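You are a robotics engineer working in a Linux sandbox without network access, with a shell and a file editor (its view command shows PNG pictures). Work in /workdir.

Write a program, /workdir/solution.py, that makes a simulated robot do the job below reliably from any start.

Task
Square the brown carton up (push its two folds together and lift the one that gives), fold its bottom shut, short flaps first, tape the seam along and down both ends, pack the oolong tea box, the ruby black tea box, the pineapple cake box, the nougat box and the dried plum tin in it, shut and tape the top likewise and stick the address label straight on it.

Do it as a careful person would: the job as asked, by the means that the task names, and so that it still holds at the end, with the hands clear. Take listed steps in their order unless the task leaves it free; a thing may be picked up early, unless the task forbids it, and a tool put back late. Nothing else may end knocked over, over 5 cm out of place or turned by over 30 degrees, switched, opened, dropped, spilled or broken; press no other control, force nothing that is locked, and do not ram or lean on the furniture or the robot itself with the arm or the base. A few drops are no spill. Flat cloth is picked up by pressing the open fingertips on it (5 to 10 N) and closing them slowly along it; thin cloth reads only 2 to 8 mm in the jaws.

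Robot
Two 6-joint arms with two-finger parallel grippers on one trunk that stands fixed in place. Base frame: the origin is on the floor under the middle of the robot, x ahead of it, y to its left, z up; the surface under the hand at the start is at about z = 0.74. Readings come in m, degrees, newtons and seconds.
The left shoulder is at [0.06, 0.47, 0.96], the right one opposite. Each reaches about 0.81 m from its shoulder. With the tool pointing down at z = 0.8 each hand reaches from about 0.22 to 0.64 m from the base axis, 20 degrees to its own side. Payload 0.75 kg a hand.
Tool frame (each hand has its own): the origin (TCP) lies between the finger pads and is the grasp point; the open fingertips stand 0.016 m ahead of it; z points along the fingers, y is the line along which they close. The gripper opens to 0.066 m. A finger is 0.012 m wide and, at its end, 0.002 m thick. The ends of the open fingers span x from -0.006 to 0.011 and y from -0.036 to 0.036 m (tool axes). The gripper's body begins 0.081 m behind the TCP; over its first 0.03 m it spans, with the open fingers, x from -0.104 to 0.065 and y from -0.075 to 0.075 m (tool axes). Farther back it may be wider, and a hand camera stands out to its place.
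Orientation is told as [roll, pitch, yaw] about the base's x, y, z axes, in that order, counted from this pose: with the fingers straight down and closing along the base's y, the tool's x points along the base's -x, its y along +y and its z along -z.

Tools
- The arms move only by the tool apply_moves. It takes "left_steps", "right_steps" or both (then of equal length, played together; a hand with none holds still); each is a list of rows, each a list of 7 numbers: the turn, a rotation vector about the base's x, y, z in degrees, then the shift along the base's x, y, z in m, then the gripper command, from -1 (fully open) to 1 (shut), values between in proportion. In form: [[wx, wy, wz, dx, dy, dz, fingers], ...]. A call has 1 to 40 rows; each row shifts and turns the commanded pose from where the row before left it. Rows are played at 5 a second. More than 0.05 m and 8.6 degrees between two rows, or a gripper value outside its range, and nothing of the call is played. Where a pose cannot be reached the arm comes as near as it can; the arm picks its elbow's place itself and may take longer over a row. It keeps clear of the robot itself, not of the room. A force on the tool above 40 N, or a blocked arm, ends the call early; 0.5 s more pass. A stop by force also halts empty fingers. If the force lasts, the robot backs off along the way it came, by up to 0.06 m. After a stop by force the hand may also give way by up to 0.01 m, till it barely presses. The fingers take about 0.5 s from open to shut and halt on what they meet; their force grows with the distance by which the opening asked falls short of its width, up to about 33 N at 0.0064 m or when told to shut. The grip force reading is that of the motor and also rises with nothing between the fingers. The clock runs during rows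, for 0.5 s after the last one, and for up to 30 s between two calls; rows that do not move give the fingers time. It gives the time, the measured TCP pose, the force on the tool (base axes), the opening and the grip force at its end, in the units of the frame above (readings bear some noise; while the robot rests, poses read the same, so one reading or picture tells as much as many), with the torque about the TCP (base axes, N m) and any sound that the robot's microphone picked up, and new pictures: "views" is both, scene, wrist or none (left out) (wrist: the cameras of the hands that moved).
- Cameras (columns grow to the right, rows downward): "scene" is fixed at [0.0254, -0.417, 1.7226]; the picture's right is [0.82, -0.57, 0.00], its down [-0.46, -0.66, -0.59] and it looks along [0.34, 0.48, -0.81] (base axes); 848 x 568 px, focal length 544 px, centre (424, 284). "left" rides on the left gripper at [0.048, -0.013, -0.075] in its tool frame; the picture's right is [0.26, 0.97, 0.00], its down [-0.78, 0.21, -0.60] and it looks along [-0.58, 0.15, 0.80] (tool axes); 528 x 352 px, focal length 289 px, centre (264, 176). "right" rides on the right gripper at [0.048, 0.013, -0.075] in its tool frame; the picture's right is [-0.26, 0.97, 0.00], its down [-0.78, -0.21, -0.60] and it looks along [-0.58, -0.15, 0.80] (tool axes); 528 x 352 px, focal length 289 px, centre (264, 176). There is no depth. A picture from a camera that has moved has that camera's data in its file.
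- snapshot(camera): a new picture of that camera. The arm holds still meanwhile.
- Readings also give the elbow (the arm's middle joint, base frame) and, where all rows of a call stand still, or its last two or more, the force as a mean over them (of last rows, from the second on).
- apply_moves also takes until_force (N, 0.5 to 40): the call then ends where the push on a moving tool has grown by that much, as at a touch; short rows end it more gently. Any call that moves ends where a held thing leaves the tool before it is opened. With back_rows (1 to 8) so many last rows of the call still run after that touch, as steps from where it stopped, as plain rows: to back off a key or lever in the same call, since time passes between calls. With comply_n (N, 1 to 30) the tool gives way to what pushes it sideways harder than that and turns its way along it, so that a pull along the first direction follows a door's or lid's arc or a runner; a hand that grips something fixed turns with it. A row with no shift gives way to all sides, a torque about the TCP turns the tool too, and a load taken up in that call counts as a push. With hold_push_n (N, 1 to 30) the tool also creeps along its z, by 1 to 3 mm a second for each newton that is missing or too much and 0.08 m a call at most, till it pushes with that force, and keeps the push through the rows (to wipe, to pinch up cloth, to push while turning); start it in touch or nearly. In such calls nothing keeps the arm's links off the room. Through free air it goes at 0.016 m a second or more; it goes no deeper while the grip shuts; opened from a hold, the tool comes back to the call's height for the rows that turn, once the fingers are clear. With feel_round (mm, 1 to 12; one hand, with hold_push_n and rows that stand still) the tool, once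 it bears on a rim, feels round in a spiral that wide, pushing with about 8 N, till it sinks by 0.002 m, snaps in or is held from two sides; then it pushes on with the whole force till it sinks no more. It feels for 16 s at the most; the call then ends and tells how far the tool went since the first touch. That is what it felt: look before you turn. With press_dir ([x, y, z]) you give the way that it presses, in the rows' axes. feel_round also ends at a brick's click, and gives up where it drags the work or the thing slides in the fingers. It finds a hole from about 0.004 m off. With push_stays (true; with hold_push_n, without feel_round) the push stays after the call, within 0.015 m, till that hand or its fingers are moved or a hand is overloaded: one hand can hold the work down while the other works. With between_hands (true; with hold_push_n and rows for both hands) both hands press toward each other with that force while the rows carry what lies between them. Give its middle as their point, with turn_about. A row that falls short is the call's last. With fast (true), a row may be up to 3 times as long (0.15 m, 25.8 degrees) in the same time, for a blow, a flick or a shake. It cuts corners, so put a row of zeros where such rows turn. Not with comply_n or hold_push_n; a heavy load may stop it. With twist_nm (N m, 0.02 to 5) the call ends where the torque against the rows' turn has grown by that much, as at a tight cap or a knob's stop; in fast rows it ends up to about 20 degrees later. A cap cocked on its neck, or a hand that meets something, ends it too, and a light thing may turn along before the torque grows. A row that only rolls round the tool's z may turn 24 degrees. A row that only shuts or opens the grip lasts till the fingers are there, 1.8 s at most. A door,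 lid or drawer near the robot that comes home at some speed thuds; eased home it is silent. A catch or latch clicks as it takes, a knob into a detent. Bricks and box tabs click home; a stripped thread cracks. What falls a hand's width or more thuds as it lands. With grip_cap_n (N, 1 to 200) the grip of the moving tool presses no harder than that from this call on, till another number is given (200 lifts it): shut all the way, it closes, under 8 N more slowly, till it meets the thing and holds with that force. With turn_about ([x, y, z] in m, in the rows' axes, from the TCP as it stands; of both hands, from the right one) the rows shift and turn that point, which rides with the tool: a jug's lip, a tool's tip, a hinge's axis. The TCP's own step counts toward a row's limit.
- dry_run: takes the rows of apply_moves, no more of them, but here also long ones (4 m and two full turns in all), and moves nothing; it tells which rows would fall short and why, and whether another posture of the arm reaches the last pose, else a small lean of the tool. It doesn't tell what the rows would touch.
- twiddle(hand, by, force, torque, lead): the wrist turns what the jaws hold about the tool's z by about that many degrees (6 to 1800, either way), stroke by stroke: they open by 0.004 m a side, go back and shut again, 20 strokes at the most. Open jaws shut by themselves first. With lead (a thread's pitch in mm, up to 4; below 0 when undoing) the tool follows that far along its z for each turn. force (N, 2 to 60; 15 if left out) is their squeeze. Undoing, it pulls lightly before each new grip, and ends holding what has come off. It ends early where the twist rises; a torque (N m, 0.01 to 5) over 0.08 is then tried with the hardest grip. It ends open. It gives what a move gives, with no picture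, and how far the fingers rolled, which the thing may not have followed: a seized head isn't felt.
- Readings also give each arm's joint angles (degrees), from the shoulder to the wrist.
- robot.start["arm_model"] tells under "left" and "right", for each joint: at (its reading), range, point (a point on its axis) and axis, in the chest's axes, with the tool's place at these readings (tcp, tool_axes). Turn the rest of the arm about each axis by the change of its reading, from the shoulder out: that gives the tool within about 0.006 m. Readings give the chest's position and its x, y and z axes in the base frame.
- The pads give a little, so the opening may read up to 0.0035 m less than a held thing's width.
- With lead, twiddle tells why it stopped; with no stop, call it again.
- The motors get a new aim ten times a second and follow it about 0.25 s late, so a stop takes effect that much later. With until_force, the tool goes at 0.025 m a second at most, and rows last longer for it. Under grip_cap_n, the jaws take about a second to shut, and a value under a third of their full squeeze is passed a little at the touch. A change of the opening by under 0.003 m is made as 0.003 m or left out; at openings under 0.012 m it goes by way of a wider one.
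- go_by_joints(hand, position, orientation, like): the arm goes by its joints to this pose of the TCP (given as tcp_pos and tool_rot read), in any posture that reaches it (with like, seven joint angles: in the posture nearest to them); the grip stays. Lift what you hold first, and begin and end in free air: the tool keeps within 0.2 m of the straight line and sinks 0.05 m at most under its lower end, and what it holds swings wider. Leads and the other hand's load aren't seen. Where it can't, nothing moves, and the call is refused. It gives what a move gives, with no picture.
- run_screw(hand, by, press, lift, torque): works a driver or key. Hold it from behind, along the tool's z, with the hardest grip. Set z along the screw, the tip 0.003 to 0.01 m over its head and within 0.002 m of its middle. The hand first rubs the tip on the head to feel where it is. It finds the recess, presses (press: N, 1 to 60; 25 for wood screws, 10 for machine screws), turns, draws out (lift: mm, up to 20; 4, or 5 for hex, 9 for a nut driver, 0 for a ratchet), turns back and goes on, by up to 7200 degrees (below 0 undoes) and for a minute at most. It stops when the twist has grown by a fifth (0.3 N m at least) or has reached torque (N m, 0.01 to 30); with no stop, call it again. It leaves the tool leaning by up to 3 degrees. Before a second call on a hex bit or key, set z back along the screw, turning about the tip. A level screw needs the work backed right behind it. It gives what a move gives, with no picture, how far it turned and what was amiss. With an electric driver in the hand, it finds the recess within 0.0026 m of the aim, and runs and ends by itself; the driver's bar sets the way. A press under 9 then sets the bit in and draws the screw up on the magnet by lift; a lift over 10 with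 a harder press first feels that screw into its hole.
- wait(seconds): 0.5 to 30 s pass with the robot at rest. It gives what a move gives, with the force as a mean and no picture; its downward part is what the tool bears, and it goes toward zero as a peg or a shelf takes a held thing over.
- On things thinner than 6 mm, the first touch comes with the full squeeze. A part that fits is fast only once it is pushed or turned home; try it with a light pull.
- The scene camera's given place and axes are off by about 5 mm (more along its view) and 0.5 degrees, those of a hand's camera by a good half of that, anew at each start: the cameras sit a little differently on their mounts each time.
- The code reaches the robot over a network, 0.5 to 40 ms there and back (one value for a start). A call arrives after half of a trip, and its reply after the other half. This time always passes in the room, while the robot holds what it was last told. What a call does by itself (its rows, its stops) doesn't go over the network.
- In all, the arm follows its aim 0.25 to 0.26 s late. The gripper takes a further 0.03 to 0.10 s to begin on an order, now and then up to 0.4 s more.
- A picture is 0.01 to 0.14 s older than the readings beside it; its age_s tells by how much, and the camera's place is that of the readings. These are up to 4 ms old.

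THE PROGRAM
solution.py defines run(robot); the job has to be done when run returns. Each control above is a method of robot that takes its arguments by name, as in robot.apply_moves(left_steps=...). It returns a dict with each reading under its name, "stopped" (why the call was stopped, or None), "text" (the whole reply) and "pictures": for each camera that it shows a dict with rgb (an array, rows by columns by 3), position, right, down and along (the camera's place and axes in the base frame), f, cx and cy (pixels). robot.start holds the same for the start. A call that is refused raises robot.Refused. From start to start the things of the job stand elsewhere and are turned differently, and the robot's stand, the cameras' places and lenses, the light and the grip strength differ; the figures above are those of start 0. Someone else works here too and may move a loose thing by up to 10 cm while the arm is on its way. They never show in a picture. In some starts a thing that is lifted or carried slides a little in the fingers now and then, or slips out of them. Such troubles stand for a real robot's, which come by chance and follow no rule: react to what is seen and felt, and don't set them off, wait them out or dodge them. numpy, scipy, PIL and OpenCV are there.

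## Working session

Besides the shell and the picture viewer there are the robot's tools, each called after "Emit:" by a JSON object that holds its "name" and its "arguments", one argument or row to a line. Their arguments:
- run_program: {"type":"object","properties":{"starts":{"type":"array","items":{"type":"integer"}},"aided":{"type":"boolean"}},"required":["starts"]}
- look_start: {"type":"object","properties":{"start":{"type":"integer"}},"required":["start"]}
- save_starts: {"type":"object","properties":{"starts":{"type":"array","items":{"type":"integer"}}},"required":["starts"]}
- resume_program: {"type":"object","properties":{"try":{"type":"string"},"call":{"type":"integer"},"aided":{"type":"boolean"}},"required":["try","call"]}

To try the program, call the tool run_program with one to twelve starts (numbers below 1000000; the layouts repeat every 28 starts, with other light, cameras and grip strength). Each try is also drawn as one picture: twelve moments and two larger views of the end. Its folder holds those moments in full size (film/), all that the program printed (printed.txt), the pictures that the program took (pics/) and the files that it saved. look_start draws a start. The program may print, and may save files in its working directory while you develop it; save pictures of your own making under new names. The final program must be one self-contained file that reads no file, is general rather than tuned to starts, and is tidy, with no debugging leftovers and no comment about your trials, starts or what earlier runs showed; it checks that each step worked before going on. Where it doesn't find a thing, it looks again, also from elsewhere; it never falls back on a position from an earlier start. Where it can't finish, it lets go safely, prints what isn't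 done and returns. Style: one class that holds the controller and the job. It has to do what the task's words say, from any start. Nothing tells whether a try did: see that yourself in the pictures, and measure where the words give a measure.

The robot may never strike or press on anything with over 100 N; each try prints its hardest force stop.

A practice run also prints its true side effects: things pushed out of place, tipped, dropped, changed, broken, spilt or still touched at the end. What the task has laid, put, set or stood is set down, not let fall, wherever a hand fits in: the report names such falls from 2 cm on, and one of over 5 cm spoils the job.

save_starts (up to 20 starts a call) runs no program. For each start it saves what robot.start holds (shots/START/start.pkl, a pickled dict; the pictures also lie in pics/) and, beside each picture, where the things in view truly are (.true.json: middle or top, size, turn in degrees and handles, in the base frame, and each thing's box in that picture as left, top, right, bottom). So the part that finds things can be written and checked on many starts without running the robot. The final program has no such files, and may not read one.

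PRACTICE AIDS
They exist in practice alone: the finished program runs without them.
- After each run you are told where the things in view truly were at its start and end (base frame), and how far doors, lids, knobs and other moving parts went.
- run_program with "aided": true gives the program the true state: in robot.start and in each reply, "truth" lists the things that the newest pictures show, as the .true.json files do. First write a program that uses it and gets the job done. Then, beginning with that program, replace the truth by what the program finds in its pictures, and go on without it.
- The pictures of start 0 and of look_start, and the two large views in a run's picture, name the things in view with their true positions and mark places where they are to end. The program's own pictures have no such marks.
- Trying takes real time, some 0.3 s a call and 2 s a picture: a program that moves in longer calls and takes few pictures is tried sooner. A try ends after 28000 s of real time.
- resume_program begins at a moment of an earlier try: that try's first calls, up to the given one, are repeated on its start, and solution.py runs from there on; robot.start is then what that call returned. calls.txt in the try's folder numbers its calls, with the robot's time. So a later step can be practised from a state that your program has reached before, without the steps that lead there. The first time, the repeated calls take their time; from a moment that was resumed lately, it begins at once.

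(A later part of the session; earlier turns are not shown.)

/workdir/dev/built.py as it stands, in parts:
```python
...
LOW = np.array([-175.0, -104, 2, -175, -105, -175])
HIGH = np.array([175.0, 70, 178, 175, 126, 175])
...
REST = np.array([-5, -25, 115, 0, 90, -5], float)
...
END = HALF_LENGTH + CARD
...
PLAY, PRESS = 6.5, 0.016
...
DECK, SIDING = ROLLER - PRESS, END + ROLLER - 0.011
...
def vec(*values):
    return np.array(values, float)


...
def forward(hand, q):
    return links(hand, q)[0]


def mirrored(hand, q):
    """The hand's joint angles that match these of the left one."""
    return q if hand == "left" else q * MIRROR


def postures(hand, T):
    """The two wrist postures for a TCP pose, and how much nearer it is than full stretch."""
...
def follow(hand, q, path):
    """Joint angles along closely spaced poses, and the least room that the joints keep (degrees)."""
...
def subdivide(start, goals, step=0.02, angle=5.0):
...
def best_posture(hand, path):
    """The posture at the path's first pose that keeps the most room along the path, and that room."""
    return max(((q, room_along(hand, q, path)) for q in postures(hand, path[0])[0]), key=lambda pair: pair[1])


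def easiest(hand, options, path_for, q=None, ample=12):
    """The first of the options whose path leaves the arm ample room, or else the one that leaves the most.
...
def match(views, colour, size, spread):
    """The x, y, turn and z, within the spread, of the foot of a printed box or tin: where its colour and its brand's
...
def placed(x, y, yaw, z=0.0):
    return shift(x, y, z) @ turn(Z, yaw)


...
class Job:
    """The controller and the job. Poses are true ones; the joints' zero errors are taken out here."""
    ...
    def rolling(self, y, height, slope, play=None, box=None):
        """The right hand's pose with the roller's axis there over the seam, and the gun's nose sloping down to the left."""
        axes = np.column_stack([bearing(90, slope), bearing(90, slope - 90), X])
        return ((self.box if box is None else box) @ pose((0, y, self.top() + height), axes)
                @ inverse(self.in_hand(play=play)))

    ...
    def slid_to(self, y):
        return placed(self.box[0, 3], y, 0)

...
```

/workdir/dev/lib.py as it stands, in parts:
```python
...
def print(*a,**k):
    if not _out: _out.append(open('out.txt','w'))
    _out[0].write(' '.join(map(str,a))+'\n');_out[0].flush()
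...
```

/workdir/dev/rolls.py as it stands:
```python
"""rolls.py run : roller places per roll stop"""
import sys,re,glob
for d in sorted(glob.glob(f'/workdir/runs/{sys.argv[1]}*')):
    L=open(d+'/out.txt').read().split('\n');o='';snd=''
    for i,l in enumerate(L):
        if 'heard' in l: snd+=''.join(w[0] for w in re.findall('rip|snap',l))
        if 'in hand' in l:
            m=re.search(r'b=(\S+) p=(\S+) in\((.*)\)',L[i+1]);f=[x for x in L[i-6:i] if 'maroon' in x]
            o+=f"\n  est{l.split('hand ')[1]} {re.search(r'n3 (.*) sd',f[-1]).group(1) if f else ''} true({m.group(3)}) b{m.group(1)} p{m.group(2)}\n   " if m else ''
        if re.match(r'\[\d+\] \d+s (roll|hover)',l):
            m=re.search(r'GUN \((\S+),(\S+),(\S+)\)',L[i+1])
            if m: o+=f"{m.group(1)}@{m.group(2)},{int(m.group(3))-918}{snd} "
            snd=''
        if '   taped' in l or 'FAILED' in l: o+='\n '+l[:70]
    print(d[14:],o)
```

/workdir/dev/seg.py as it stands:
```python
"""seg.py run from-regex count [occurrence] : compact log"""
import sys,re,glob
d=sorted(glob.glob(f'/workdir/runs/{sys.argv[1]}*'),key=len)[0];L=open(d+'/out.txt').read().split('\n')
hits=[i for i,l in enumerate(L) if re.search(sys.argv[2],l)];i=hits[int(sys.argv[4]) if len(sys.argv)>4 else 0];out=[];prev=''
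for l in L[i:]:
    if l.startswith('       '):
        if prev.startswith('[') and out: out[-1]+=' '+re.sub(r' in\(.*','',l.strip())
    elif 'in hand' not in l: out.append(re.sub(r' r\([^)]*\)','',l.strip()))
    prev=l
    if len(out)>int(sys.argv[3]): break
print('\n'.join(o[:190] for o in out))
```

```bash
cd /workdir; grep -n "DECK\|SIDING\|^PLAY\|FLEX\|^GRIP\|^NOSE\|^END\|^CARRY\|^BOARD" src/a_head.py; python3 dev/rolls.py 108_start1 | cut -c1-420 | grep -v "^$" | head -150
```

```text
44:END = HALF_LENGTH + CARD
47:GRIP, NOSE, ROLLER = np.array([-0.2246, 0.0323, 0]), np.array([0.008, 0, -0.029]), 0.012
49:PLAY, PRESS = 6.5, 0.016
51:DECK, SIDING = ROLLER - PRESS, END + ROLLER - 0.011
53:FLEX = 0.0003
70:BOARD, CARRY = TABLE + 0.007, 0.18
108_start168 
  est(66,-30,233) (-17,1,-17,1,-3) q0.46 true(63,-34,233) b-15 p-0.6
   
  est(134,-31,201) (-35,0,-17,0,-5) q0.52 true(137,-34,197) b-35 p-0.4
   -7@-3,30 -3@2,12r -8@-22,12r -3@-69,12r -6@-148,-28rr -9@-142,-23 -7@-127,-24 2@-124,-35r 0@-122,-13 0@-125,-37 0@-124,-61r -3@-132,-53s 2@-139,-42 
  est(128,-54,200) (-34,-6,-15,-2,-3) q0.44 true(130,-59,198) b-34 p-6.8
   1@151,-40 -6@128,-42r 3@129,-10rr 10@124,5 10@111,12r 5@89,12r 3@54,12r 5@19,12r 4@-18,12r 
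    taped ####### ########################### .......-1@-144,-25s 4@-124,-24 8@-124,-35r 10@-123,-20r 10@-124,-40r 10@-124,-64 3@-139,-64 1@-141,-51 
    taped ####### ########################### #######
  est(87,-31,228) (-13,0,-18,1,-3) q0.34 true(51,-34,235) b-12 p-0.5
   
  est(116,-32,213) (-30,0,-18,0,-5) q0.44 true(119,-34,209) b-30 p-0.3
   -7@-7,-43s -2@-4,-63r -4@-29,-63r -4@-71,-63r -11@-153,-99rr -10@-148,-94 -13@-130,-94 -7@-124,-104r -15@-124,-87r -14@-125,-104r -15@-125,-129 -20@-125,-127 -21@-143,-111 
  est(106,-55,213) (-27,-6,-18,-2,-3) q0.44 true(111,-57,209) b-28 p-6.3
   -12@144,-112s -10@125,-108r 1@122,-68rr 4@111,-62 0@98,-62 -5@78,-62r -6@40,-62r -6@4,-62r -5@-32,-62r 
    taped ####### ########################### .......-7@-152,-95s -9@-124,-95 -2@-126,-111r -4@-124,-96r 2@-126,-115 0@-125,-137rsr -4@-137,-136r -5@-146,-123 
    taped ####### ########################### #######
 FAILED labelled Trouble('stopped in row 22 (right hand): the force on 
108_start169 
  est(63,-32,236) (-16,0,-20,0,-4) q0.38 true(66,-37,233) b-15 p-1.0
   
  est(126,-31,207) (-33,0,-17,0,-6) q0.51 true(134,-36,203) b-34 p-0.8
   -7@-3,28 -4@1,12r -6@-21,11r -5@-65,10r -5@-150,-29rr -6@-143,-23 -6@-123,-23 3@-123,-33r -4@-123,-14 -4@-123,-35 -4@-123,-59r 0@-131,-53s 1@-135,-42 
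  est(116,-55,205) (-31,-6,-15,-2,-5) q0.48 true(127,-60,203) b-32 p-6.6
   -5@159,-38 -4@127,-45r 3@128,-17r 6@127,-5r 1@125,3r 6@101,12 1@63,11r 1@29,12r 1@-9,11r 
    taped ####### ########################### #######-4@-139,-28s 0@-123,-34 2@-123,-41r 4@-123,-30 3@-123,-48 3@-123,-71 5@-141,-69 -2@-138,-58 
    taped ####### ########################### #######
  est(51,-32,239) (-13,0,-20,0,-4) q0.37 true(58,-35,235) b-13 p-0.6
   
  est(156,-32,188) (-41,0,-17,0,-7) q0.54 true(161,-35,181) b-42 p-0.7
   -5@-8,-43s -2@-2,-62r -6@-23,-63r -7@-66,-62rr -4@-149,-103rr -4@-142,-95 -3@-124,-94 -3@-125,-109r -13@-123,-95 -11@-124,-111r -11@-124,-133rsr -16@-125,-133s -16@-142,-118 
  est(145,-60,186) (-39,-7,-14,-1,-7) q0.58 true(148,-69,183) b-40 p-8.7
   -15@-217,-21 
  est(143,-60,192) (-36,-7,-21,-1,-6) q0.49 true(149,-65,185) b-40 p-7.8
   
  est(145,-59,188) (-39,-7,-14,-1,-6) q0.54 true(148,-65,186) b-40 p-7.6
   
  est(144,-59,190) (-39,-7,-14,-1,-7) q0.54 true(148,-65,186) b-40 p-7.8
   
  est(141,-58,186) (-39,-7,-17,-1,-6) q0.56 true(149,-63,185) b-40 p-7.3
   
  est(143,-58,191) (-38,-6,-19,-1,-6) q0.53 true(148,-63,185) b-40 p-7.4
   
  est(143,-58,192) (-38,-6,-19,-1,-6) q0.54 true(148,-63,186) b-39 p-7.3
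   
  est(142,-58,193) (-38,-6,-20,-1,-6) q0.51 true(146,-66,186) b-39 p-8.1
   
  est(141,-58,193) (-38,-6,-19,-1,-6) q0.46 true(148,-65,185) b-40 p-8.0
   
  est(141,-58,192) (-38,-6,-19,-1,-6) q0.49 true(147,-64,186) b-39 p-7.6
   
  est(141,-58,193) (-38,-6,-19,-1,-6) q0.50 true(147,-63,187) b-39 p-7.2
   
  est(140,-57,193) (-38,-6,-14,-1,-6) q0.49 true(147,-64,187) b-39 p-7.5
   
  est(141,-57,192) (-38,-6,-16,-1,-6) q0.47 true(146,-63,187) b-39 p-7.2
   
 FAILED closed2 Trouble('the right hand cannot reach') line [1742, 1443
108_start171 
  est(92,-34,225) (-22,0,-18,1,2) q0.47 true(93,-38,220) b-22 p-0.4
   
  est(151,-33,193) (-38,0,-19,1,1) q0.55 true(149,-38,188) b-38 p-0.4
   -3@-5,27 -1@-3,11r -4@-29,11r 0@-72,11r -10@-152,-27rr -11@-146,-21 -8@-126,-18 -2@-126,-33r -6@-123,-11 -7@-126,-37 -7@-126,-61r -7@-126,-53 -9@-141,-39s 
  est(145,-57,189) (-38,-6,-18,0,0) q0.52 true(145,-63,185) b-37 p-6.8
   10@154,-33 8@124,-43r 14@125,-12r 21@120,3 15@115,7 17@90,13 12@53,13sr 10@16,12r 12@-21,12r 
    taped ...#### ########################... .......
  est(136,-34,206) (-33,0,-22,1,1) q0.66 true(140,-41,202) b-33 p-1.1
   -2@147,-42rs -3@124,-41r 7@123,-10rr 7@119,4 3@115,9r 7@86,12r 0@25,11rr 1@-35,12rr 2@-97,12rr 
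    taped ####### ########################### .......-10@-148,-27s 0@-127,-32 5@-127,-40r 4@-125,-26r 5@-126,-45 5@-126,-68 7@-139,-62 2@-140,-50 
    taped ####### ########################### #######
  est(92,-33,226) (-20,0,-20,1,1) q0.42 true(87,-39,221) b-20 p-0.8
   
  est(122,-33,207) (-30,0,-15,1,0) q0.58 true(122,-37,205) b-30 p-0.1
   -5@-4,-44s -1@1,-62r 1@-26,-62r 5@-69,-63r -1@-153,-100rr -4@-146,-93 -8@-128,-94 -2@-127,-108r -9@-128,-89r -10@-127,-107r -10@-128,-135rsr -16@-127,-129 -17@-139,-111 
  est(117,-55,208) (-29,-6,-18,-1,0) q0.42 true(117,-61,202) b-29 p-6.5
   -5@148,-106s -7@124,-112r -4@125,-81rr 6@118,-67r -1@109,-62 -1@84,-62r -7@51,-62r -6@15,-61r -5@-23,-62r 
    taped ####### ########################### .......-13@-145,-99s -10@-126,-99 -3@-128,-114r -7@-125,-96 -3@-126,-113r -5@-128,-138sr -10@-126,-136rr -7@-141,-120 
    taped ####### ########################### #######
 FAILED labelled Trouble('stopped in row 23 (right hand): the force on 
108_start173 
  est(150,-35,189) (-41,-1,-17,0,-5) q0.58 true(155,-39,188) b-40 p-1.4
   -6@-6,20 1@6,12r -1@-14,12r 3@-62,11rr -3@-159,-39rr -4@-153,-39 -5@-133,-39 -1@-124,-42r -7@-124,-27r -8@-125,-46r -9@-125,-72 -9@-130,-67s -6@-150,-53 
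  est(172,-65,164) (-46,-8,-20,-1,0) q0.44 true(151,-75,182) b-42 p-10.3
   25@150,-41 14@127,-44 15@128,-49 11@129,-49r 8@128,-13rr 6@126,4 6@124,4 4@99,12r -2@65,12r 0@28,13r 5@-10,13r 
    taped ####### ########################### .......0@-152,-47s 3@-124,-41 -12@-127,-57 -13@-125,-42 -10@-127,-60 -12@-127,-86 -12@-127,-86 
  est(196,-77,141) (-55,-10,-27,1,-2) q0.37 true(180,-88,161) b-49 p-13.2
   
  est(128,-35,204) (-33,-1,-17,0,-3) q0.57 true(126,-38,208) b-32 p-1.0
   -3@-157,-45 -2@-125,-28 5@-124,-42r 3@-122,-19 2@-123,-37r 0@-123,-64r -1@-139,-64 1@-138,-50 
    taped ####### ########################### #######
  est(128,-35,202) (-33,-1,-15,0,-4) q0.63 true(126,-40,206) b-32 p-1.5
   2@-3,-47s 9@10,-61r 10@-12,-61r 6@-62,-62rr 7@-165,-117rr 5@-155,-111 3@-136,-110 -3@-125,-113r -13@-123,-95r -10@-125,-117r -11@-124,-143sr -16@-124,-136 -9@-142,-119s 
  est(125,-57,201) (-34,-6,-15,-1,-4) q0.53 true(121,-61,203) b-31 p-6.9
   3@149,-112 4@128,-115r 6@128,-86r 16@126,-70 9@118,-67r 12@96,-61 7@57,-61r 10@20,-62r 8@-16,-62r 
    taped ####### ########################### .......11@-147,-101s 8@-124,-105 14@-127,-117r 9@-124,-104rr 13@-125,-120 14@-127,-146 7@-129,-144sr 3@-140,-124s 
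    taped ####### ########################### #######
 FAILED labelled Trouble('stopped in row 22 (right hand): the force on 
108_start175 
  est(131,-35,203) (-34,-1,-17,0,-6) q0.63 true(133,-36,210) b-34 p-1.3
   0@2,23 2@10,12r 3@-12,12r 4@-60,11rr -1@-158,-44rr 0@-151,-40 -1@-128,-38 0@-123,-45r 0@-122,-25 -1@-124,-50 -1@-125,-74 5@-132,-54 -3@-134,-50s 
  est(127,-57,201) (-34,-6,-18,-1,-6) q0.61 true(128,-61,208) b-33 p-7.5
   0@155,-39 6@128,-47r 12@129,-20r 14@128,-9 9@129,-6r 6@129,-7 2@131,-3 16@133,2 75@129,10 
    taped ....... ..##############........... .......
 FAILED closed Trouble('the right hand cannot reach') line [1742, 1443,
108_start176 
  est(135,-37,199) (-35,-1,-17,1,-3) q0.55 true(142,-36,200) b-35 p-1.3
   -5@-4,28 2@16,12r -4@-12,10r -3@-60,12rr -9@-162,-42rr -8@-153,-39 -5@-131,-39 -7@-126,-45r -17@-127,-33 -20@-127,-52 -20@-127,-77 -15@-145,-60 -23@-145,-56 
  est(152,-68,180) (-39,-9,-19,0,5) q0.49 true(146,-72,186) b-39 p-10.5
   18@162,-47s 16@127,-37 18@129,-41 20@127,-42 2@191,-35 8@128,-35 13@130,-42 11@129,-42r 13@128,-10r 14@124,5 11@123,4 9@101,13r 10@65,13r 15@29,14r 15@-9,12 
    taped ####### ########################### .......12@-143,-41s 26@-124,-42 14@-123,-52 13@-125,-44r 14@-125,-57 15@-126,-80 12@-136,-78 19@-140,-61 
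    taped ####### ########################### #######
  est(137,-36,196) (-36,-1,-15,1,-4) q0.56 true(143,-38,198) b-36 p-1.8
   -3@-5,-51s 0@13,-62r 3@-12,-63r 0@-57,-63rrr -2@-155,-112rr -2@-147,-105 -2@-129,-106 -14@-128,-119r -29@-129,-106 -23@-130,-124 -29@-130,-149 -34@-136,-141s -29@-146,-125 
  est(154,-68,176) (-41,-9,-17,0,0) q0.42 true(148,-72,184) b-40 p-10.2
   13@164,-113 10@125,-110 12@125,-117r 16@126,-81r 21@117,-65 20@115,-65 23@93,-61 19@59,-60 21@24,-61s 24@-15,-61 
    taped ...#### ################........... .......
  est(137,-39,203) (-35,-1,-21,1,-2) q0.55 true(141,-42,204) b-34 p-2.7
   -6@151,-111 2@126,-117r 4@125,-88rr 7@126,-76 4@122,-69r 5@98,-62 2@35,-61rr 1@-29,-63rr -1@-89,-63rr 
    taped ####### ########################### .......-3@-144,-106s 1@-125,-109 1@-124,-120r -2@-125,-107r 1@-127,-121r -6@-127,-148sr -4@-125,-141s -5@-145,-130 
    taped ####### ########################### #######
 FAILED labelled Trouble('stopped in row 13 (right hand): the force on 
108_start178 
  est(86,-32,228) (-22,0,-18,0,-4) q0.46 true(83,-36,230) b-21 p-0.9
   
  est(117,-33,217) (-29,0,-22,0,-4) q0.51 true(116,-35,215) b-30 p-0.6
   -5@-8,26 -3@-6,12r -5@-33,12r -6@-74,12rr -11@-149,-14rr -11@-144,-9 -14@-124,-7 0@-123,-21r -2@-121,1 -1@-123,-21 -2@-124,-48r -4@-127,-45s 2@-139,-31 
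  est(109,-55,212) (-28,-6,-18,-2,-2) q0.45 true(111,-59,214) b-29 p-6.5
   -9@150,-35 -8@127,-44r -1@128,-14rr 3@125,3 -5@119,7r 2@92,11 -3@57,12r -2@22,13r -1@-15,12r 
    taped ####### ########################### .......-7@-152,-33rs -2@-125,-30 3@-124,-40r 2@-123,-18rr 2@-123,-39r 1@-124,-66 0@-134,-61 -1@-137,-49 
    taped ####### ########################### #######
 FAILED turned Trouble('the carton is not to be seen') line [1742, 1492
108_start180 
  est(86,-30,227) (-21,1,-18,2,-2) q0.47 true(88,-37,222) b-19 p-0.1
   
  est(103,-28,221) (-26,1,-18,2,-3) q0.50 true(104,-38,214) b-24 p-0.4
   
  est(117,-29,216) (-30,1,-17,2,-2) q0.49 true(124,-36,204) b-29 p-0.3
   -6@-18,30 -2@-7,11r -8@-33,12r -4@-77,12rr -9@-157,-27r -9@-152,-22 -13@-135,-20 -2@-132,-35r -8@-129,-8 -11@-131,-35 -12@-131,-59r -9@-136,-52s -12@-151,-40 
  est(108,-54,211) (-27,-5,-17,-1,0) q0.51 true(115,-61,204) b-27 p-6.5
   0@148,-44 -3@125,-44r 3@125,-10rr 12@120,5 3@113,8r 7@88,11r 0@53,12r 0@18,12r 2@-20,12r 
    taped ####### ########################### .......-7@-146,-29rs 0@-128,-28 2@-127,-39r 4@-124,-15 4@-126,-39 7@-128,-64r 5@-136,-58 6@-144,-47 
    taped ####### ########################### #######
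  est(75,-31,234) (-19,1,-21,2,-3) q0.41 true(78,-38,226) b-17 p-0.5
   
  est(137,-30,203) (-35,1,-16,1,-5) q0.61 true(145,-36,193) b-35 p0.2
   -9@-8,-43s -4@-6,-62r -6@-31,-62r -5@-73,-62rr -12@-148,-95rr -12@-144,-89 -15@-126,-88 -6@-126,-103r -19@-126,-88 -18@-125,-105 -19@-127,-132 -22@-126,-128 -18@-144,-111 
  est(132,-56,198) (-34,-6,-18,-1,-2) q0.62 true(138,-62,190) b-35 p-6.7
   -6@148,-111s -2@126,-114r 5@125,-77rr 13@116,-67 12@109,-62r 8@85,-62r 3@51,-61r 5@13,-62r 4@-23,-61r 
    taped ####### ########################### .......6@-149,-97s 2@-127,-102 11@-128,-111r 7@-128,-95 11@-129,-114r 11@-129,-139rsr -2@-127,-141rs 7@-141,-122 
    taped ####### ########################### #######
```

```bash
cd /workdir; cat > dev/corner.py <<'E'
import sys,re,glob
for d in sorted(sum((glob.glob(f'/workdir/runs/{a}*') for a in sys.argv[1:]),[])):
    L=open(d+'/out.txt').read().split('\n');rows=[]
    for i,l in enumerate(L):
        m=re.match(r'\[\d+\] \d+s (roll|hover).* e\((\S+),(\S+),(\S+)\) F\((\S+),(\S+),(\S+)\) w',l)
        if m and i+1<len(L):
            g=re.search(r'GUN \((\S+),(\S+),(\S+)\) phi=(\d+).* p=(\S+)',L[i+1])
            if g:
                z=int(g.group(3));rows.append((m.group(1),[int(x) for x in m.groups()[1:]],int(g.group(2)),z,int(g.group(4)),float(g.group(5))))
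    tack=[]
    for k,r in enumerate(rows):
        if r[0]=='hover' and abs(r[2])<30 and k+2<len(rows): tack=[(x[1][2],x[5]) for x in rows[k+1:k+3]]
        if r[0]=='roll' and r[4]>=73 and k+3<len(rows) and rows[k+1][4]<73 and rows[k+1][0]=='roll':
            top=918 if r[3]>840 else 844
            print(d[14:],'tack',tack,'|',' | '.join(f"ez{x[1][2]:3d} ey{x[1][1]:3d} y{x[2]} z{x[3]-top:3d} p{x[5]:.0f}" for x in rows[k:k+4]))
E
python3 dev/corner.py 108_ 107_ 106_ 105_ 2>/dev/null | cut -c1-230
```

```text
(no output)
```

```bash
cd /workdir; grep -A1 -E "s roll" runs/108_start175/out.txt | head -8; ls runs | tail -40 | tr '\n' ' '
```

```text
[185] 296s roll r:(384,-114,1137) e(-2,-1,22) r(4,-1,-1) F(1,-1,7) w22 
       GUN (2,10,930) phi=48 bank=1 skew=2 | b=-34 p=2.3 in(137,-21,210)
--
[187] 298s roll r:(384,-156,1121) e(-2,1,15) r(3,0,-1) F(4,5,4) w23 
       GUN (3,-12,930) phi=42 bank=2 skew=2 | b=-33 p=5.0 in(132,-11,214)
--
[189] 300s roll r:(389,-237,1085) e(-1,1,12) r(3,0,-2) F(4,3,3) w23 
       GUN (4,-60,929) phi=31 bank=2 skew=3 | b=-33 p=4.8 in(131,-12,214)
100_start53 101_start44 101_start57 102_start57 103_start114 103_start116 103_start118 103_start121 103_start123 103_start125 103_start128 103_start132 103_start133 103_start135 103_start136 103_start137 104_start114 104_start116 104_start118 104_start133 104_start135 105_start114 105_start125 106_start142 106_start146 106_start153 106_start156 107_start156 108_start168 108_start169 108_start171 108_start173 108_start175 108_start176 108_start178 108_start180 108_start183 108_start186 108_start190 108_start194 
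```

```bash
cd /workdir; sed -i 's/ e\\((\\S+),(\\S+),(\\S+)\\) F/ e\\((\\S+),(\\S+),(\\S+)\\) r\\S+ F/' dev/corner.py; python3 dev/corner.py 108_ 107_ 106_ 2>&1 | cut -c1-200
```

```text
106_start142 tack [(20, 1.5), (18, 2.5)] | ez  0 ey  3 y135 z-13 p-1 | ez  0 ey  1 y141 z -7 p-1 | ez  0 ey  0 y127 z-16 p-2 | ez  1 ey -1 y131 z-22 p-1
106_start146 tack [(18, 1.5), (13, 4.1)] | ez  7 ey  5 y127 z-34 p5 | ez -1 ey  8 y125 z -7 p5 | ez  1 ey  2 y121 z  6 p5 | ez 10 ey  0 y108 z 11 p5
106_start146 tack [(17, 2.0), (12, 4.4)] | ez  2 ey  7 y126 z-43 p5 | ez -4 ey  9 y127 z-15 p5 | ez -3 ey  7 y126 z -3 p5 | ez  5 ey  8 y123 z  5 p6
106_start153 tack [(20, 3.4), (17, 4.9)] | ez  7 ey  5 y129 z-41 p5 | ez  0 ey  3 y128 z-23 p5 | ez  0 ey  3 y126 z-12 p3 | ez  1 ey  6 y126 z-11 p4
106_start153 tack [(20, 2.6), (16, 4.5)] | ez  8 ey  5 y127 z-40 p5 | ez  1 ey  3 y128 z-22 p5 | ez  1 ey  2 y126 z-11 p4 | ez  3 ey  5 y127 z -7 p5
106_start156 tack [(23, 1.7), (19, 3.4)] | ez  2 ey  7 y124 z-44 p5 | ez  0 ey  9 y125 z-12 p6 | ez  2 ey  6 y123 z  1 p6 | ez  8 ey  7 y117 z  6 p6
106_start156 tack [(20, 3.0), (18, 3.8)] | ez  3 ey  6 y125 z-41 p6 | ez -1 ey  7 y124 z-12 p6 | ez  3 ey  4 y122 z  3 p6 | ez  9 ey  5 y115 z  7 p5
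Traceback (most recent call last):
  File "/workdir/dev/corner.py", line 3, in <module>
    L=open(d+'/out.txt').read().split('\n');rows=[]
      ~~~~^^^^^^^^^^^^^^
FileNotFoundError: [Errno 2] No such file or directory: '/workdir/runs/107_start156/out.txt'
```

```bash
cd /workdir; python3 dev/corner.py 108_ 2>&1 | cut -c1-200
```

```text
108_start168 tack [(19, 0.3), (18, 1.4)] | ez  2 ey  9 y128 z-42 p6 | ez -3 ey 10 y129 z-10 p6 | ez  1 ey  5 y124 z  5 p6 | ez 10 ey  2 y111 z 12 p5
108_start168 tack [(18, 0.3), (17, 1.0)] | ez  7 ey  7 y125 z-34 p5 | ez  9 ey  5 y122 z  6 p6 | ez  7 ey  1 y111 z 12 p5 | ez 12 ey -1 y98 z 12 p4
108_start169 tack [(22, 0.4), (19, 1.9)] | ez  2 ey  7 y127 z-45 p5 | ez -5 ey 10 y128 z-17 p5 | ez -3 ey  8 y127 z -5 p5 | ez  6 ey  9 y125 z  3 p5
108_start171 tack [(21, 0.0), (18, 0.5)] | ez  2 ey  8 y124 z-43 p6 | ez -3 ey  9 y125 z-12 p6 | ez  1 ey  4 y120 z  3 p5 | ez  6 ey  7 y115 z  7 p5
108_start171 tack [(21, 0.0), (18, 0.5)] | ez  2 ey  9 y124 z-41 p6 | ez -3 ey 10 y123 z-10 p5 | ez  1 ey  6 y119 z  4 p5 | ez  6 ey  7 y115 z  9 p6
108_start171 tack [(19, 1.5), (18, 1.8)] | ez  3 ey  8 y124 z-38 p6 | ez -2 ey 10 y125 z -7 p6 | ez  1 ey  4 y118 z  7 p6 | ez  8 ey  4 y109 z 12 p6
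108_start173 tack [(20, 2.1), (14, 4.3)] | ez -4 ey  8 y129 z-49 p7 | ez -5 ey  7 y128 z-13 p8 | ez -1 ey  4 y126 z  4 p8 | ez  2 ey  4 y124 z  4 p8
108_start173 tack [(17, 3.4), (13, 5.7)] | ez  3 ey  7 y128 z-41 p6 | ez -3 ey  8 y128 z-12 p6 | ez  0 ey  4 y126 z  4 p6 | ez  6 ey  7 y118 z  7 p5
108_start175 tack [(22, 2.3), (15, 5.0)] | ez  1 ey  7 y128 z-47 p5 | ez -6 ey  9 y129 z-20 p6 | ez -6 ey  7 y128 z -9 p5 | ez -2 ey  9 y129 z -6 p6
108_start176 tack [(13, 5.7), (11, 4.8)] | ez  2 ey  8 y129 z-42 p6 | ez  1 ey  9 y128 z-10 p6 | ez  4 ey  3 y124 z  5 p5 | ez  6 ey  3 y123 z  4 p5
108_start176 tack [(17, 3.0), (12, 4.6)] | ez  2 ey  6 y125 z-43 p6 | ez  1 ey  7 y126 z -7 p6 | ez  7 ey  3 y117 z  9 p4 | ez  9 ey  3 y115 z  9 p4
108_start176 tack [(17, 3.0), (12, 4.6)] | ez  2 ey  7 y126 z-43 p5 | ez -5 ey  9 y125 z-14 p5 | ez -5 ey  7 y126 z -2 p5 | ez  3 ey  8 y122 z  5 p6
108_start178 tack [(20, 0.2), (20, 0.8)] | ez  2 ey 10 y127 z-44 p6 | ez -5 ey 12 y128 z-14 p6 | ez  1 ey  6 y125 z  3 p6 | ez  6 ey  9 y119 z  7 p5
108_start180 tack [(15, 1.3), (14, 2.8)] | ez  0 ey 10 y125 z-44 p6 | ez -5 ey 11 y125 z-10 p6 | ez -1 ey  6 y120 z  5 p6 | ez  5 ey  7 y113 z  8 p6
108_start180 tack [(17, 0.8), (16, 1.4)] | ez  3 ey  7 y126 z-40 p6 | ez  1 ey  9 y125 z -3 p6 | ez  1 ey  3 y116 z  7 p6 | ez  9 ey  5 y109 z 12 p5
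108_start183 tack [(18, 2.0), (13, 3.8)] | ez  2 ey  7 y128 z-42 p6 | ez -3 ey  8 y127 z-11 p5 | ez  1 ey  4 y123 z  4 p5 | ez  8 ey  3 y116 z 11 p5
108_start183 tack [(16, 2.7), (13, 3.7)] | ez  4 ey  7 y126 z-41 p6 | ez  2 ey  7 y127 z -8 p6 | ez  5 ey  3 y121 z  5 p5 | ez 10 ey  1 y114 z  9 p5
108_start186 tack [(17, 3.5), (12, 5.1)] | ez  4 ey  4 y127 z-44 p5 | ez -3 ey  6 y127 z-15 p5 | ez  0 ey  2 y127 z  2 p5 | ez  6 ey  2 y122 z  8 p6
108_start190 tack [(21, 0.9), (18, 2.5)] | ez  3 ey  7 y128 z-43 p6 | ez -1 ey  9 y126 z-14 p5 | ez  0 ey  7 y127 z -2 p6 | ez  7 ey  8 y122 z  4 p6
108_start190 tack [(20, 1.4), (17, 3.5)] | ez  1 ey  9 y126 z-45 p5 | ez  0 ey 10 y126 z-11 p5 | ez  5 ey  5 y121 z  4 p5 | ez  8 ey  6 y119 z  4 p5
108_start194 tack [(19, -0.3), (16, 0.7)] | ez  1 ey  8 y127 z-43 p5 | ez -5 ey 10 y128 z -9 p5 | ez -3 ey  7 y124 z  3 p5 | ez  5 ey  8 y119 z 10 p5
108_start194 tack [(17, 2.1), (14, 2.8)] | ez  4 ey 10 y128 z-42 p6 | ez -2 ey 11 y126 z-10 p5 | ez  2 ey  6 y121 z  5 p5 | ez 11 ey  4 y110 z 13 p5
```

```bash
cd /workdir; sed -n 75,258p src/a_head.py | grep -n -A32 "^def follow\|^def easiest" | cut -c1-170 | head -110; python3 dev/seg.py 108_start169 "^# trying" 1 >/dev/null; grep -n "^# trying" runs/108_start169/out.txt | head -1; n=$(grep -n "^# trying" runs/108_start169/out.txt | head -1 | cut -d: -f1); sed -n "$((n-16)),$((n+1))p" runs/108_start169/out.txt | cut -c1-160
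```

```text
128:def follow(hand, q, path):
129-    """Joint angles along closely spaced poses, and the least room that the joints keep (degrees)."""
130-    angles, room = [], 90.0
131-    for T in path:
132-        options, slack = postures(hand, T)
133-        q = min((q + wrap(o - q) for o in options), key=lambda o: np.abs(o - q).sum())
134-        room = min(room, (q - LOW).min(), (HIGH - q).min(), slack * 1000)
135-        angles.append(q)
136-    return angles, room
137-
138-
139-def subdivide(start, goals, step=0.02, angle=5.0):
140-    path = []
141-    for goal in goals:
142-        d = difference(start, goal)
143-        n = int(max(np.linalg.norm(d[:3]) / angle, np.linalg.norm(d[3:]) / step)) + 1
144-        path += [advanced(start, d * k / n) for k in range(1, n + 1)]
145-        start = goal
146-    return path
147-
148-
149-def over_ledge(T):
150-    """How far (mm) the hand and its wrist keep from the ledge that carries the arms."""
151-    corners = apply(T, [(x, y, -0.1) for x in (-0.022, 0.022) for y in (-0.075, 0.075)])[:, ::2]
152-    wrist = np.linalg.norm(np.maximum(apply(T, -HAND * Z)[::2] - (0.14, 0.8), 0))
153-    return 1000 * min((corners - (0.19, 0.823)).max(1).min(), wrist - 0.072)
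154-
155-
156-def room_along(hand, q, path):
157-    """The least room along a path from the angles q. A straight wrist and the ledge count as limits, too."""
158-    path = subdivide(forward(hand, q), path)
159-    angles, room = follow(hand, q, path)
160-    return min(room, np.abs(np.array(angles)[:, 4]).min() - 6, *map(over_ledge, path))
--
168:def easiest(hand, options, path_for, q=None, ample=12):
169-    """The first of the options whose path leaves the arm ample room, or else the one that leaves the most.
170-    The arm starts from the angles q, or else in the posture that suits the path."""
171-    def room(path):
172-        return best_posture(hand, path)[1] if q is None else room_along(hand, q, path)
173-
174-    return max(options, key=lambda option: min(room(path_for(option)), ample))
175-
176-
177-def gravity_torques(hand, q):
178-    tcp, axes, points = links(hand, q)
179-    masses = [(1, (points[1] + points[2]) / 2, 0.8), (2, (points[2] + points[3]) / 2, 0.8),
180-              (4, apply(tcp, (0, 0, -0.16)), 0.4), (5, apply(tcp, (-0.012, 0, -0.105)), 0.6)]
181-    return sum((np.cross(at - points, -9.8 * kg * Z) * axes).sum(1) * (np.arange(6) <= last)
182-               for last, at, kg in masses)
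183-
184-
551:# trying again: the right hand cannot reach
   in hand (145,-60,186)
       GUN (-9,-216,894) phi=48 bank=2 skew=0 | b=-40 p=-8.7 in(148,-69,183)
[641] 906s push_box 
       GUN (-20,-283,896) phi=47 bank=1 skew=-2 | b=-40 p=-7.9 in(149,-65,184)
[643] 908s push_box l:(377,81,808) e(1,2,2) r(0,0,0) F(-3,5,3) w66 
       carton(451,-48,792,-88,90) GUN (-16,-214,897) phi=47 bank=1 skew=-1 | b=-40 p=-7.6 in(149,-64,184)
[645] 910s push_box l:(376,118,916) e(0,2,0) r(0,0,0) F(0,0,-3) w66 
       GUN (-16,-215,897) phi=48 bank=1 skew=-1 | b=-40 p=-8.0 in(149,-65,184)
   fit88 card n2 (380,-45,1,90,83,90,85,90) q0.66 sd(0,1,0,1,3,6,3,6)
       GUN (-15,-215,898) phi=47 bank=1 skew=-1 | b=-40 p=-8.0 in(149,-65,184)
   fit89 card n2 (380,-45,1,90,83,90,86,89) q0.65 sd(0,1,0,1,3,6,3,5)
       GUN (-15,-215,898) phi=47 bank=1 skew=-1 | b=-40 p=-8.0 in(149,-65,184)
[652] 921s strip l:(311,14,861) e(0,-3,17) r(-1,-1,-1) F(-2,4,16) w0 
       GUN (-15,-217,897) phi=48 bank=1 skew=-1 | b=-40 p=-8.4 in(149,-67,183)
[653] 921s hover r:(368,-408,1099) e(-2,1,1) r(-1,0,1) F(-1,0,-3) w24 
       GUN (-15,-217,897) phi=48 bank=1 skew=-1 | b=-40 p=-8.4 in(149,-67,183)
# trying again: the right hand cannot reach
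#   line [1742, 1448, 1406, 1385, 1314, 664]
```

```bash
cd /workdir; grep -n "^LOW\|^HIGH\|^LOW, HIGH" -A1 src/a_head.py; cat > /tmp/r1.py <<'E'
import sys;sys.path.insert(0,'/workdir/dev')
from built import *
j=Job.__new__(Job);j.slid=vec(-0.017,-0.001,-0.005)
def rep(path,q=None):
    path=subdivide(path[0],path)
    if q is None: q=best_posture('right',path[:1])[0]
    A,room=follow('right',q,path);A=np.array(A);m=np.minimum(A-LOW,HIGH-A);k=np.unravel_index(m.argmin(),m.shape)
    sl=min(postures('right',T)[1] for T in path)*1000
    return f'{room:4.0f}(q{k[1]+1}={A[k]:.0f}@{k[0]*100//len(path)}% sl{sl:.0f} q5min{np.abs(A[:,4]).min():.0f})'
for legs in (0,1):
  j.legs=legs
  for bx in (0.362,0.385,0.42):
    for sw in (-27,-33,-39,-45,-52):
        j.swivel=sw;j.droop=-7;o=''
        j.box=placed(bx,0.04,0);q=follow('right',mirrored('right',REST),subdivide(forward('right',mirrored('right',REST)),[j.rolling(-0.21,0.06,45)]))[0][-1]
        place=easiest("right",[j.slid_to(y) for y in np.arange(-0.04,-0.17,-0.005)],lambda box:[j.rolling(END,-0.042,78,PLAY,box),j.rolling(END+0.04,0.05,45,box=box)])
        j.box=place
        o+=f'y{place[1,3]:.3f} '+rep([j.rolling(*s) for s in [(-0.21,0.06,45),(0,0.06,45),(END+0.04,0.05,45),(END+0.04,0,50),(END+0.038,-0.042,70),(END,-0.042,78,PLAY)]],q)
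        print(legs,bx,sw,q.round(),o)
E
python3 /tmp/r1.py
```

```text
23:LOW = np.array([-175.0, -104, 2, -175, -105, -175])
24:HIGH = np.array([175.0, 70, 178, 175, 126, 175])
25-FRICTION = np.array([0.22, 0.43, 0.50, 0.32, 0.25, 0.27])
0 0.362 -27 [  3. -28. 127.  55.  55.  -6.] y-0.070   15(q2=36@96% sl15 q5min21)
0 0.362 -33 [  6. -32. 131.  55.  47.  -4.] y-0.055   12(q2=38@96% sl12 q5min17)
0 0.362 -39 [ 10. -35. 134.  54.  38.  -2.] y-0.045   13(q2=39@96% sl13 q5min15)
0 0.362 -45 [ 14. -38. 137.  51.  28.   3.] y-0.040   17(q2=39@96% sl17 q5min13)
0 0.362 -52 [ 21. -40. 140.  39.  15.  16.] y-0.040   27(q6=148@51% sl27 q5min10)
0 0.385 -27 [  3. -24. 124.  56.  55.  -7.] y-0.080   14(q2=36@96% sl14 q5min21)
0 0.385 -33 [  5. -27. 127.  57.  47.  -7.] y-0.150   43(q5=83@0% sl81 q5min15)
0 0.385 -39 [  8. -30. 131.  57.  38.  -5.] y-0.055   14(q2=39@96% sl14 q5min14)
0 0.385 -45 [ 13. -33. 134.  56.  28.  -3.] y-0.045   15(q2=40@96% sl15 q5min11)
0 0.385 -52 [ 18. -35. 138.  52.  16.   3.] y-0.040   21(q6=146@51% sl21 q5min8)
0 0.42 -27 [  2. -17. 118.  57.  55.  -9.] y-0.100   15(q2=36@96% sl15 q5min23)
0 0.42 -33 [  4. -20. 122.  58.  47.  -9.] y-0.085   15(q2=37@96% sl15 q5min18)
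0 0.42 -39 [  7. -23. 126.  59.  38.  -9.] y-0.065   10(q2=40@96% sl10 q5min14)
0 0.42 -45 [ 11. -25. 129.  61.  29. -10.] y-0.060   16(q2=39@96% sl16 q5min10)
0 0.42 -52 [ 15. -27. 133.  64.  17. -11.] y-0.045   14(q2=42@96% sl14 q5min5)
1 0.362 -27 [  3. -29. 113.  49.  64.   7.] y-0.120   16(q5=94@0% sl16 q5min34)
1 0.362 -33 [  6. -32. 117.  46.  56.  10.] y-0.105   16(q5=89@96% sl16 q5min30)
1 0.362 -39 [ 10. -35. 120.  43.  48.  14.] y-0.090   15(q5=86@96% sl15 q5min29)
1 0.362 -45 [ 14. -38. 123.  36.  38.  21.] y-0.075   14(q2=32@96% sl14 q5min27)
1 0.362 -52 [ 21. -41. 127.  21.  28.  36.] y-0.060   13(q2=35@96% sl13 q5min24)
1 0.385 -27 [  3. -24. 110.  49.  64.   6.] y-0.130   14(q5=93@0% sl14 q5min35)
1 0.385 -33 [  5. -28. 114.  47.  56.   8.] y-0.115   15(q5=88@96% sl15 q5min30)
1 0.385 -39 [  8. -31. 117.  44.  47.  11.] y-0.100   16(q2=30@96% sl16 q5min28)
1 0.385 -45 [ 13. -34. 121.  39.  38.  17.] y-0.085   15(q2=32@96% sl15 q5min25)
1 0.385 -52 [ 18. -36. 124.  27.  27.  29.] y-0.070   15(q2=34@96% sl15 q5min22)
1 0.42 -27 [  2. -18. 105.  50.  63.   5.] y-0.150   13(q5=93@0% sl13 q5min37)
1 0.42 -33 [  4. -21. 109.  49.  55.   6.] y-0.130   13(q5=86@96% sl13 q5min30)
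1 0.42 -39 [  7. -24. 113.  47.  47.   8.] y-0.115   14(q2=30@96% sl14 q5min27)
1 0.42 -45 [ 11. -27. 116.  43.  38.  12.] y-0.100   15(q2=32@96% sl15 q5min24)
1 0.42 -52 [ 15. -29. 120.  35.  27.  20.] y-0.080   13(q2=35@96% sl13 q5min20)
```

```bash
cd /workdir; grep -n "swing right" runs/108_start169/out.txt | sed -n '1,40p' | cut -c1-80 | tr '\n' ';'; echo; grep -n "swing right" runs/108_start173/out.txt | cut -c1-80 | tr '\n' ';';  n=$(grep -n "^# trying" runs/108_start173/out.txt | head -1 | cut -d: -f1); sed -n "$((n-24)),$((n+1))p" runs/108_start173/out.txt | cut -c1-150 | sed 's/ in(.*//'; sed -n 1,60p dev/dev.py | grep -n "def save" -A12
```

```text
9:  swing right (5,-25,115,0,89,4);266:  swing right (44,5,134,-26,-22,-124);278:  swing right (44,5,73,6,95,-54);559:  swing right (-18,-35,128,-119,-62,162);595:  swing right (8,-35,129,-127,-41,178);605:  swing right (9,-32,129,-125,-36,177);615:  swing right (10,-33,129,-125,-34,177);627:  swing right (10,-33,129,-125,-34,177);639:  swing right (9,-31,129,-123,-36,174);649:  swing right (8,-31,128,-123,-37,174);659:  swing right (8,-31,128,-124,-38,174);671:  swing right (8,-31,128,-124,-38,174);683:  swing right (8,-31,128,-124,-38,174);693:  swing right (8,-31,128,-124,-38,174);703:  swing right (8,-31,128,-124,-38,174);
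9:  swing right (3,-25,115,4,90,1);247:  swing right (21,-37,138,88,20,-18);318:  swing right (43,5,135,-28,-23,-122);330:  swing right (43,5,72,6,96,-54);664:  swing right (50,12,145,86,-70,-107);702:  swing right (51,19,76,-147,-56,125);711:  swing right (51,19,75,-148,-56,125);720:  swing right (51,19,76,-148,-56,125);       GUN (14,-227,958) phi=51 bank=1 skew=2 | b=-44 p=-6.3
   fit30 card n2 (382,-83,-2,89,87,91,94,86) q0.71 sd(0,1,0,0,3,6,6,2)
       GUN (14,-227,958) phi=51 bank=1 skew=2 | b=-44 p=-6.3
   taped ####### ########################### .......
[275] 396s hover r:(358,-437,1034) e(-1,-1,1) r(-2,0,1) F(1,0,-3) w23 
       GUN (0,-152,871) phi=32 bank=-0 skew=1 | b=-44 p=-5.4
[279] 401s tape_right_end l:(387,65,880) e(-1,-1,0) r(0,0,0) F(0,0,1) w66 
       GUN (0,-150,872) phi=31 bank=-1 skew=2 | b=-44 p=-6.2
[281] 403s tape_right_end l:(387,41,879) e(0,0,0) r(0,0,0) F(-3,4,2) w66 
       carton(306,-85,866,-94,90) GUN (0,-146,872) phi=31 bank=-1 skew=1 | b=-45 p=-6.2
[283] 404s roll r:(361,-421,1030) e(1,-1,-1) r(-1,0,0) F(6,-3,-5) w23 
       GUN (3,-124,877) phi=29 bank=-1 skew=1 | b=-44 p=-5.7
[285] 406s roll r:(357,-407,1032) e(2,-6,-2) r(-2,-1,-1) F(3,-8,-4) w26 
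       carton(307,-82,866,-95,90) GUN (-12,-127,861) phi=35 bank=7 skew=-10 | b=-49 p=-12.5
[287] 409s tape_right_end 
       carton(299,41,866,-93,90) GUN (-11,-126,857) phi=35 bank=7 skew=-11 | b=-49 p=-12.7
[289] 411s roll r:(365,-280,1048) e(1,-2,-7) r(-2,0,0) F(2,-3,-9) w26 
       GUN (-13,-125,876) phi=35 bank=7 skew=-11 | b=-49 p=-12.6
[291] 413s roll r:(366,-281,1029) e(0,-4,-3) r(-1,0,-1) F(-1,-2,0) w26 
       GUN (-10,-127,858) phi=35 bank=7 skew=-11 | b=-49 p=-13.1
[293] 415s roll r:(365,-281,1003) e(0,-3,-5) r(-1,0,-1) F(0,-1,0) w26 
       GUN (-12,-127,832) phi=35 bank=7 skew=-11 | b=-50 p=-13.0
[294] 415s roll r:(365,-281,1003) e(0,-3,-5) r(-1,0,-1) F(0,-1,0) w26 
       GUN (-12,-127,832) phi=35 bank=7 skew=-11 | b=-50 p=-13.0
# trying again: the right hand cannot reach
#   line [1742, 1450, 1377, 1341, 1307, 664]
22:    def save(s,name):
23-        j={k:v for k,v in s.__dict__.items() if k not in('robot','lg','reading','told')}
24-        pickle.dump(dict(job=j,n=s.n,r={k:v for k,v in s.reading.items() if k!='pictures'},truth=s.truth),open(f'st_{name}.pkl','wb'));log('SAVED',name,'call',s.n)
25-    def call(s,name,**kw):
26-        r=super().call(name,**kw);s.n+=1;s.note(r)
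27-        s.lg.write(f'--- {s.n} {name} { {k:v for k,v in kw.items() if "steps" not in k} }\n{r["text"]}\n');s.lg.flush()
28-        ex=[l for l in r['text'].split('\n') if 'stopped' in l or 'out of reach' in l or 'sound' in l or 'heard' in l]
29-        if ex: log(f'  [{s.n}] !!',' | '.join(ex).replace("the force on the tool changed by as much as was asked; the commanded pose now lies on the row's line, as far along as the tool got",'TOUCH')[:220])
30-        return r
31-    def rec(s):
32-        for h in HANDS:
33-            q=s.joints(h)-s.zero[h];c=follow(h,q,[s.sent[h]])[0][0];T,ax,pt=links(h,q)
34-            s.__dict__.setdefault('recs',[]).append((h,q,c,np.cross(ax,T[:3,3]-pt)@s.reading[h+'_force']+ax@s.reading[h+'_wrist_torque']))
```

```bash
cd /workdir; cat > /tmp/r2.py <<'E'
import sys;sys.path.insert(0,'/workdir/dev')
from built import *
j=Job.__new__(Job);j.slid=vec(-0.017,-0.001,-0.005)
P=PLAY
for legs in (0,1):
  j.legs=legs
  for bx,by in ((0.362,0.06),(0.385,0.04),(0.385,-0.05),(0.42,0.08)):
    for sw in (-30,-36,-41,-48):
        j.swivel=sw;j.droop=-3;o=''
        j.box=placed(bx,by,0);q=follow('right',mirrored('right',REST),subdivide(forward('right',mirrored('right',REST)),[j.rolling(-0.21,0.06,45)]))[0][-1]
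        stops=[(0,0.04,48),(0.005,DECK,48,P),(-0.025,DECK,44,P),(-0.07,DECK+.003,32,P),(-END-.014,DECK+.005,27,P),(-END-.034,-.024,27,-3),(-SIDING,-.024,27,-P),(-SIDING,-.05,27,-P),(-SIDING,-.05,46,-P),(-SIDING,-.05,58,-P),(-END-.03,-.04,42,-P),(-END-.04,-.02,40),(-.21,.06,45)]
        for s in stops:
            A=np.array(follow('right',q,subdivide(forward('right',q),[j.rolling(*s)],0.005,1))[0]);q=A[-1];o+=f' {q[3]:4.0f}/{A[np.abs(A[:,4]).argmin(),4]:3.0f}'
        print(legs,bx,by,sw,o)
E
python3 /tmp/r2.py
```

```text
0 0.362 0.06 -30    -5/ 26  -15/ 28   -6/ 23   83/ 12   95/ 17  109/ 35  121/ 50  126/ 50   85/ 15    2/ 13   93/ 15   80/ 27   46/ 29
0 0.362 0.06 -36   -25/ 22  -32/ 26  -30/ 21  114/  3  110/  9  122/ 29  135/ 46  139/ 48  120/  8  -25/  3  112/  5   92/ 19   43/ 20
0 0.362 0.06 -41   -42/ 19  -46/ 27  -50/ 22 -174/  5 -231/  8 -226/ 25 -212/ 44 -208/ 47 -172/  8  -51/  6 -220/  3 -246/ 13 -321/ 13
0 0.362 0.06 -48   -61/ 16  -62/ 31  -71/ 28 -136/ 17 -194/ 17 -205/ 24 -192/ 44 -191/ 48 -137/ 18  -76/ 18 -173/ 15 -182/ 12 -337/  3
0 0.385 0.04 -30     4/ 27   -9/ 27    5/ 23   82/ 16   91/ 23  103/ 40  114/ 53  118/ 53   83/ 21   14/ 17   89/ 19   79/ 32   50/ 35
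0 0.385 0.04 -36   -16/ 22  -26/ 24  -19/ 19  101/  7  103/ 15  114/ 34  126/ 50  130/ 51  104/ 13   -9/  8  104/  9   89/ 25   49/ 27
0 0.385 0.04 -41   -35/ 18  -41/ 24  -43/ 18 -220/  1 -242/ 10 -235/ 30 -222/ 48 -218/ 49 -215/ 10  -40/  1  123/  1  104/ 20   48/ 20
0 0.385 0.04 -48   -59/ 14  -61/ 27  -70/ 23 -159/ 13 -214/ 14 -217/ 27 -204/ 46 -202/ 49 -159/ 15  -76/ 13 -198/ 10 -216/ 15 -317/ 11
0 0.385 -0.05 -30    24/ 30    7/ 29   29/ 27   76/ 26   78/ 40   85/ 58   93/ 66   96/ 66   76/ 38   38/ 29   78/ 29   72/ 51   55/ 54
0 0.385 -0.05 -36    10/ 23   -9/ 23   16/ 18   85/ 17   85/ 33   92/ 53  101/ 63  105/ 63   86/ 31   33/ 20   86/ 20   78/ 45   58/ 48
0 0.385 -0.05 -41   -10/ 19  -29/ 19   -6/ 13   96/ 10   93/ 27   99/ 49  109/ 60  113/ 61   98/ 25   21/ 12   94/ 12   85/ 40   60/ 42
0 0.385 -0.05 -48   -47/ 14  -58/ 19  -61/ 13 -235/  2 -253/ 20 -249/ 44 -237/ 58 -233/ 58 -232/ 19 -232/ -0 -249/ -1 -261/ 33 -297/ 34
0 0.42 0.08 -30     4/ 28   -8/ 30    3/ 24   81/ 16   95/ 20  110/ 35  120/ 48  124/ 48   82/ 18   11/ 16   92/ 17   81/ 27   47/ 29
0 0.42 0.08 -36   -14/ 22  -23/ 26  -17/ 20  103/  6  110/ 12  122/ 29  133/ 45  137/ 46  106/ 11  -11/  7  110/  8   94/ 21   46/ 21
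0 0.42 0.08 -41   -31/ 18  -37/ 25  -39/ 19 -209/  1 -232/  9 -225/ 26 -215/ 43 -212/ 45 -204/  8  -38/  1  -47/  0  -65/-16 -137/-15
0 0.42 0.08 -48   -54/ 12  -56/ 27  -66/ 23 -153/ 13 -201/ 14 -207/ 25 -197/ 43 -195/ 46 -153/ 15  -73/ 13 -187/ 11 -198/ 14 -326/  6
1 0.362 0.06 -30    -4/ 41  -11/ 42   -4/ 37   42/ 24   69/ 24   91/ 37  102/ 42  109/ 42   42/ 23    1/ 24   61/ 27   55/ 31   39/ 36
1 0.362 0.06 -36   -17/ 36  -23/ 39  -19/ 34   28/ 15   72/ 15   99/ 28  114/ 35  123/ 35   27/ 13  -14/ 15   60/ 18   52/ 21   34/ 27
1 0.362 0.06 -41   -29/ 34  -34/ 38  -32/ 33   -4/ 10   76/  9  110/ 19  128/ 29  137/ 30   -7/  4  -29/ 11   57/ 11   46/ 13   28/ 18
1 0.362 0.06 -48   -45/ 30  -48/ 40  -50/ 35  -69/ 13  -77/  0  -46/ -7  -22/-24  -17/-26  107/ -8  130/-14  113/ -2  184/ -3  193/ -8
1 0.385 0.04 -30     3/ 41   -6/ 41    3/ 37   50/ 28   70/ 29   88/ 43   98/ 47  104/ 48   50/ 28    9/ 28   64/ 31   59/ 37   43/ 41
1 0.385 0.04 -36   -10/ 36  -18/ 38  -11/ 32   45/ 19   74/ 20   96/ 34  108/ 41  115/ 41   45/ 18   -5/ 18   67/ 22   59/ 27   40/ 32
1 0.385 0.04 -41   -23/ 33  -29/ 36  -25/ 30   32/ 11   80/ 12  104/ 26  119/ 35  127/ 36   32/ 10  -20/ 11   69/ 14   59/ 19   36/ 24
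1 0.385 0.04 -48   -41/ 28  -45/ 36  -46/ 31  -51/  6   97/  2  122/ 15  141/ 29  148/ 30  302/  2  316/  8  444/  4  415/  7  387/ 12
1 0.385 -0.05 -30    17/ 43    5/ 43   19/ 40   59/ 39   68/ 47   78/ 63   85/ 66   87/ 66   59/ 45   26/ 41   66/ 41   62/ 57   52/ 61
1 0.385 -0.05 -36     6/ 37   -6/ 37    9/ 33   60/ 31   72/ 38   83/ 56   90/ 61   94/ 61   61/ 36   19/ 32   69/ 33   65/ 49   52/ 53
1 0.385 -0.05 -41    -6/ 33  -18/ 33   -3/ 28   62/ 23   76/ 30   88/ 50   96/ 55  101/ 56   62/ 28    9/ 25   72/ 26   67/ 42   53/ 47
1 0.385 -0.05 -48   -27/ 28  -37/ 30  -28/ 24   64/ 13   83/ 18   96/ 41  106/ 48  113/ 48   66/ 16  -14/ 14   79/ 16   72/ 32   53/ 37
1 0.42 0.08 -30     3/ 42   -6/ 44    2/ 38   47/ 26   71/ 26   94/ 36  104/ 41  110/ 42   47/ 25    7/ 25   64/ 28   58/ 31   39/ 35
1 0.42 0.08 -36    -9/ 36  -17/ 39  -11/ 34   40/ 17   77/ 17  103/ 27  115/ 35  122/ 36   40/ 15   -6/ 16   67/ 19   58/ 22   35/ 26
1 0.42 0.08 -41   -21/ 32  -27/ 37  -24/ 31   23/  9   85/  9  114/ 20  129/ 31  136/ 31   22/  7  -20/ 10   71/ 11   57/ 14   30/ 18
1 0.42 0.08 -48   -38/ 26  -42/ 37  -44/ 31  -64/  7 -242/  1 -223/ 11 -207/ 26 -202/ 28  -70/  5  -44/  8  -54/  1 -128/ -3 -162/ -6
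```

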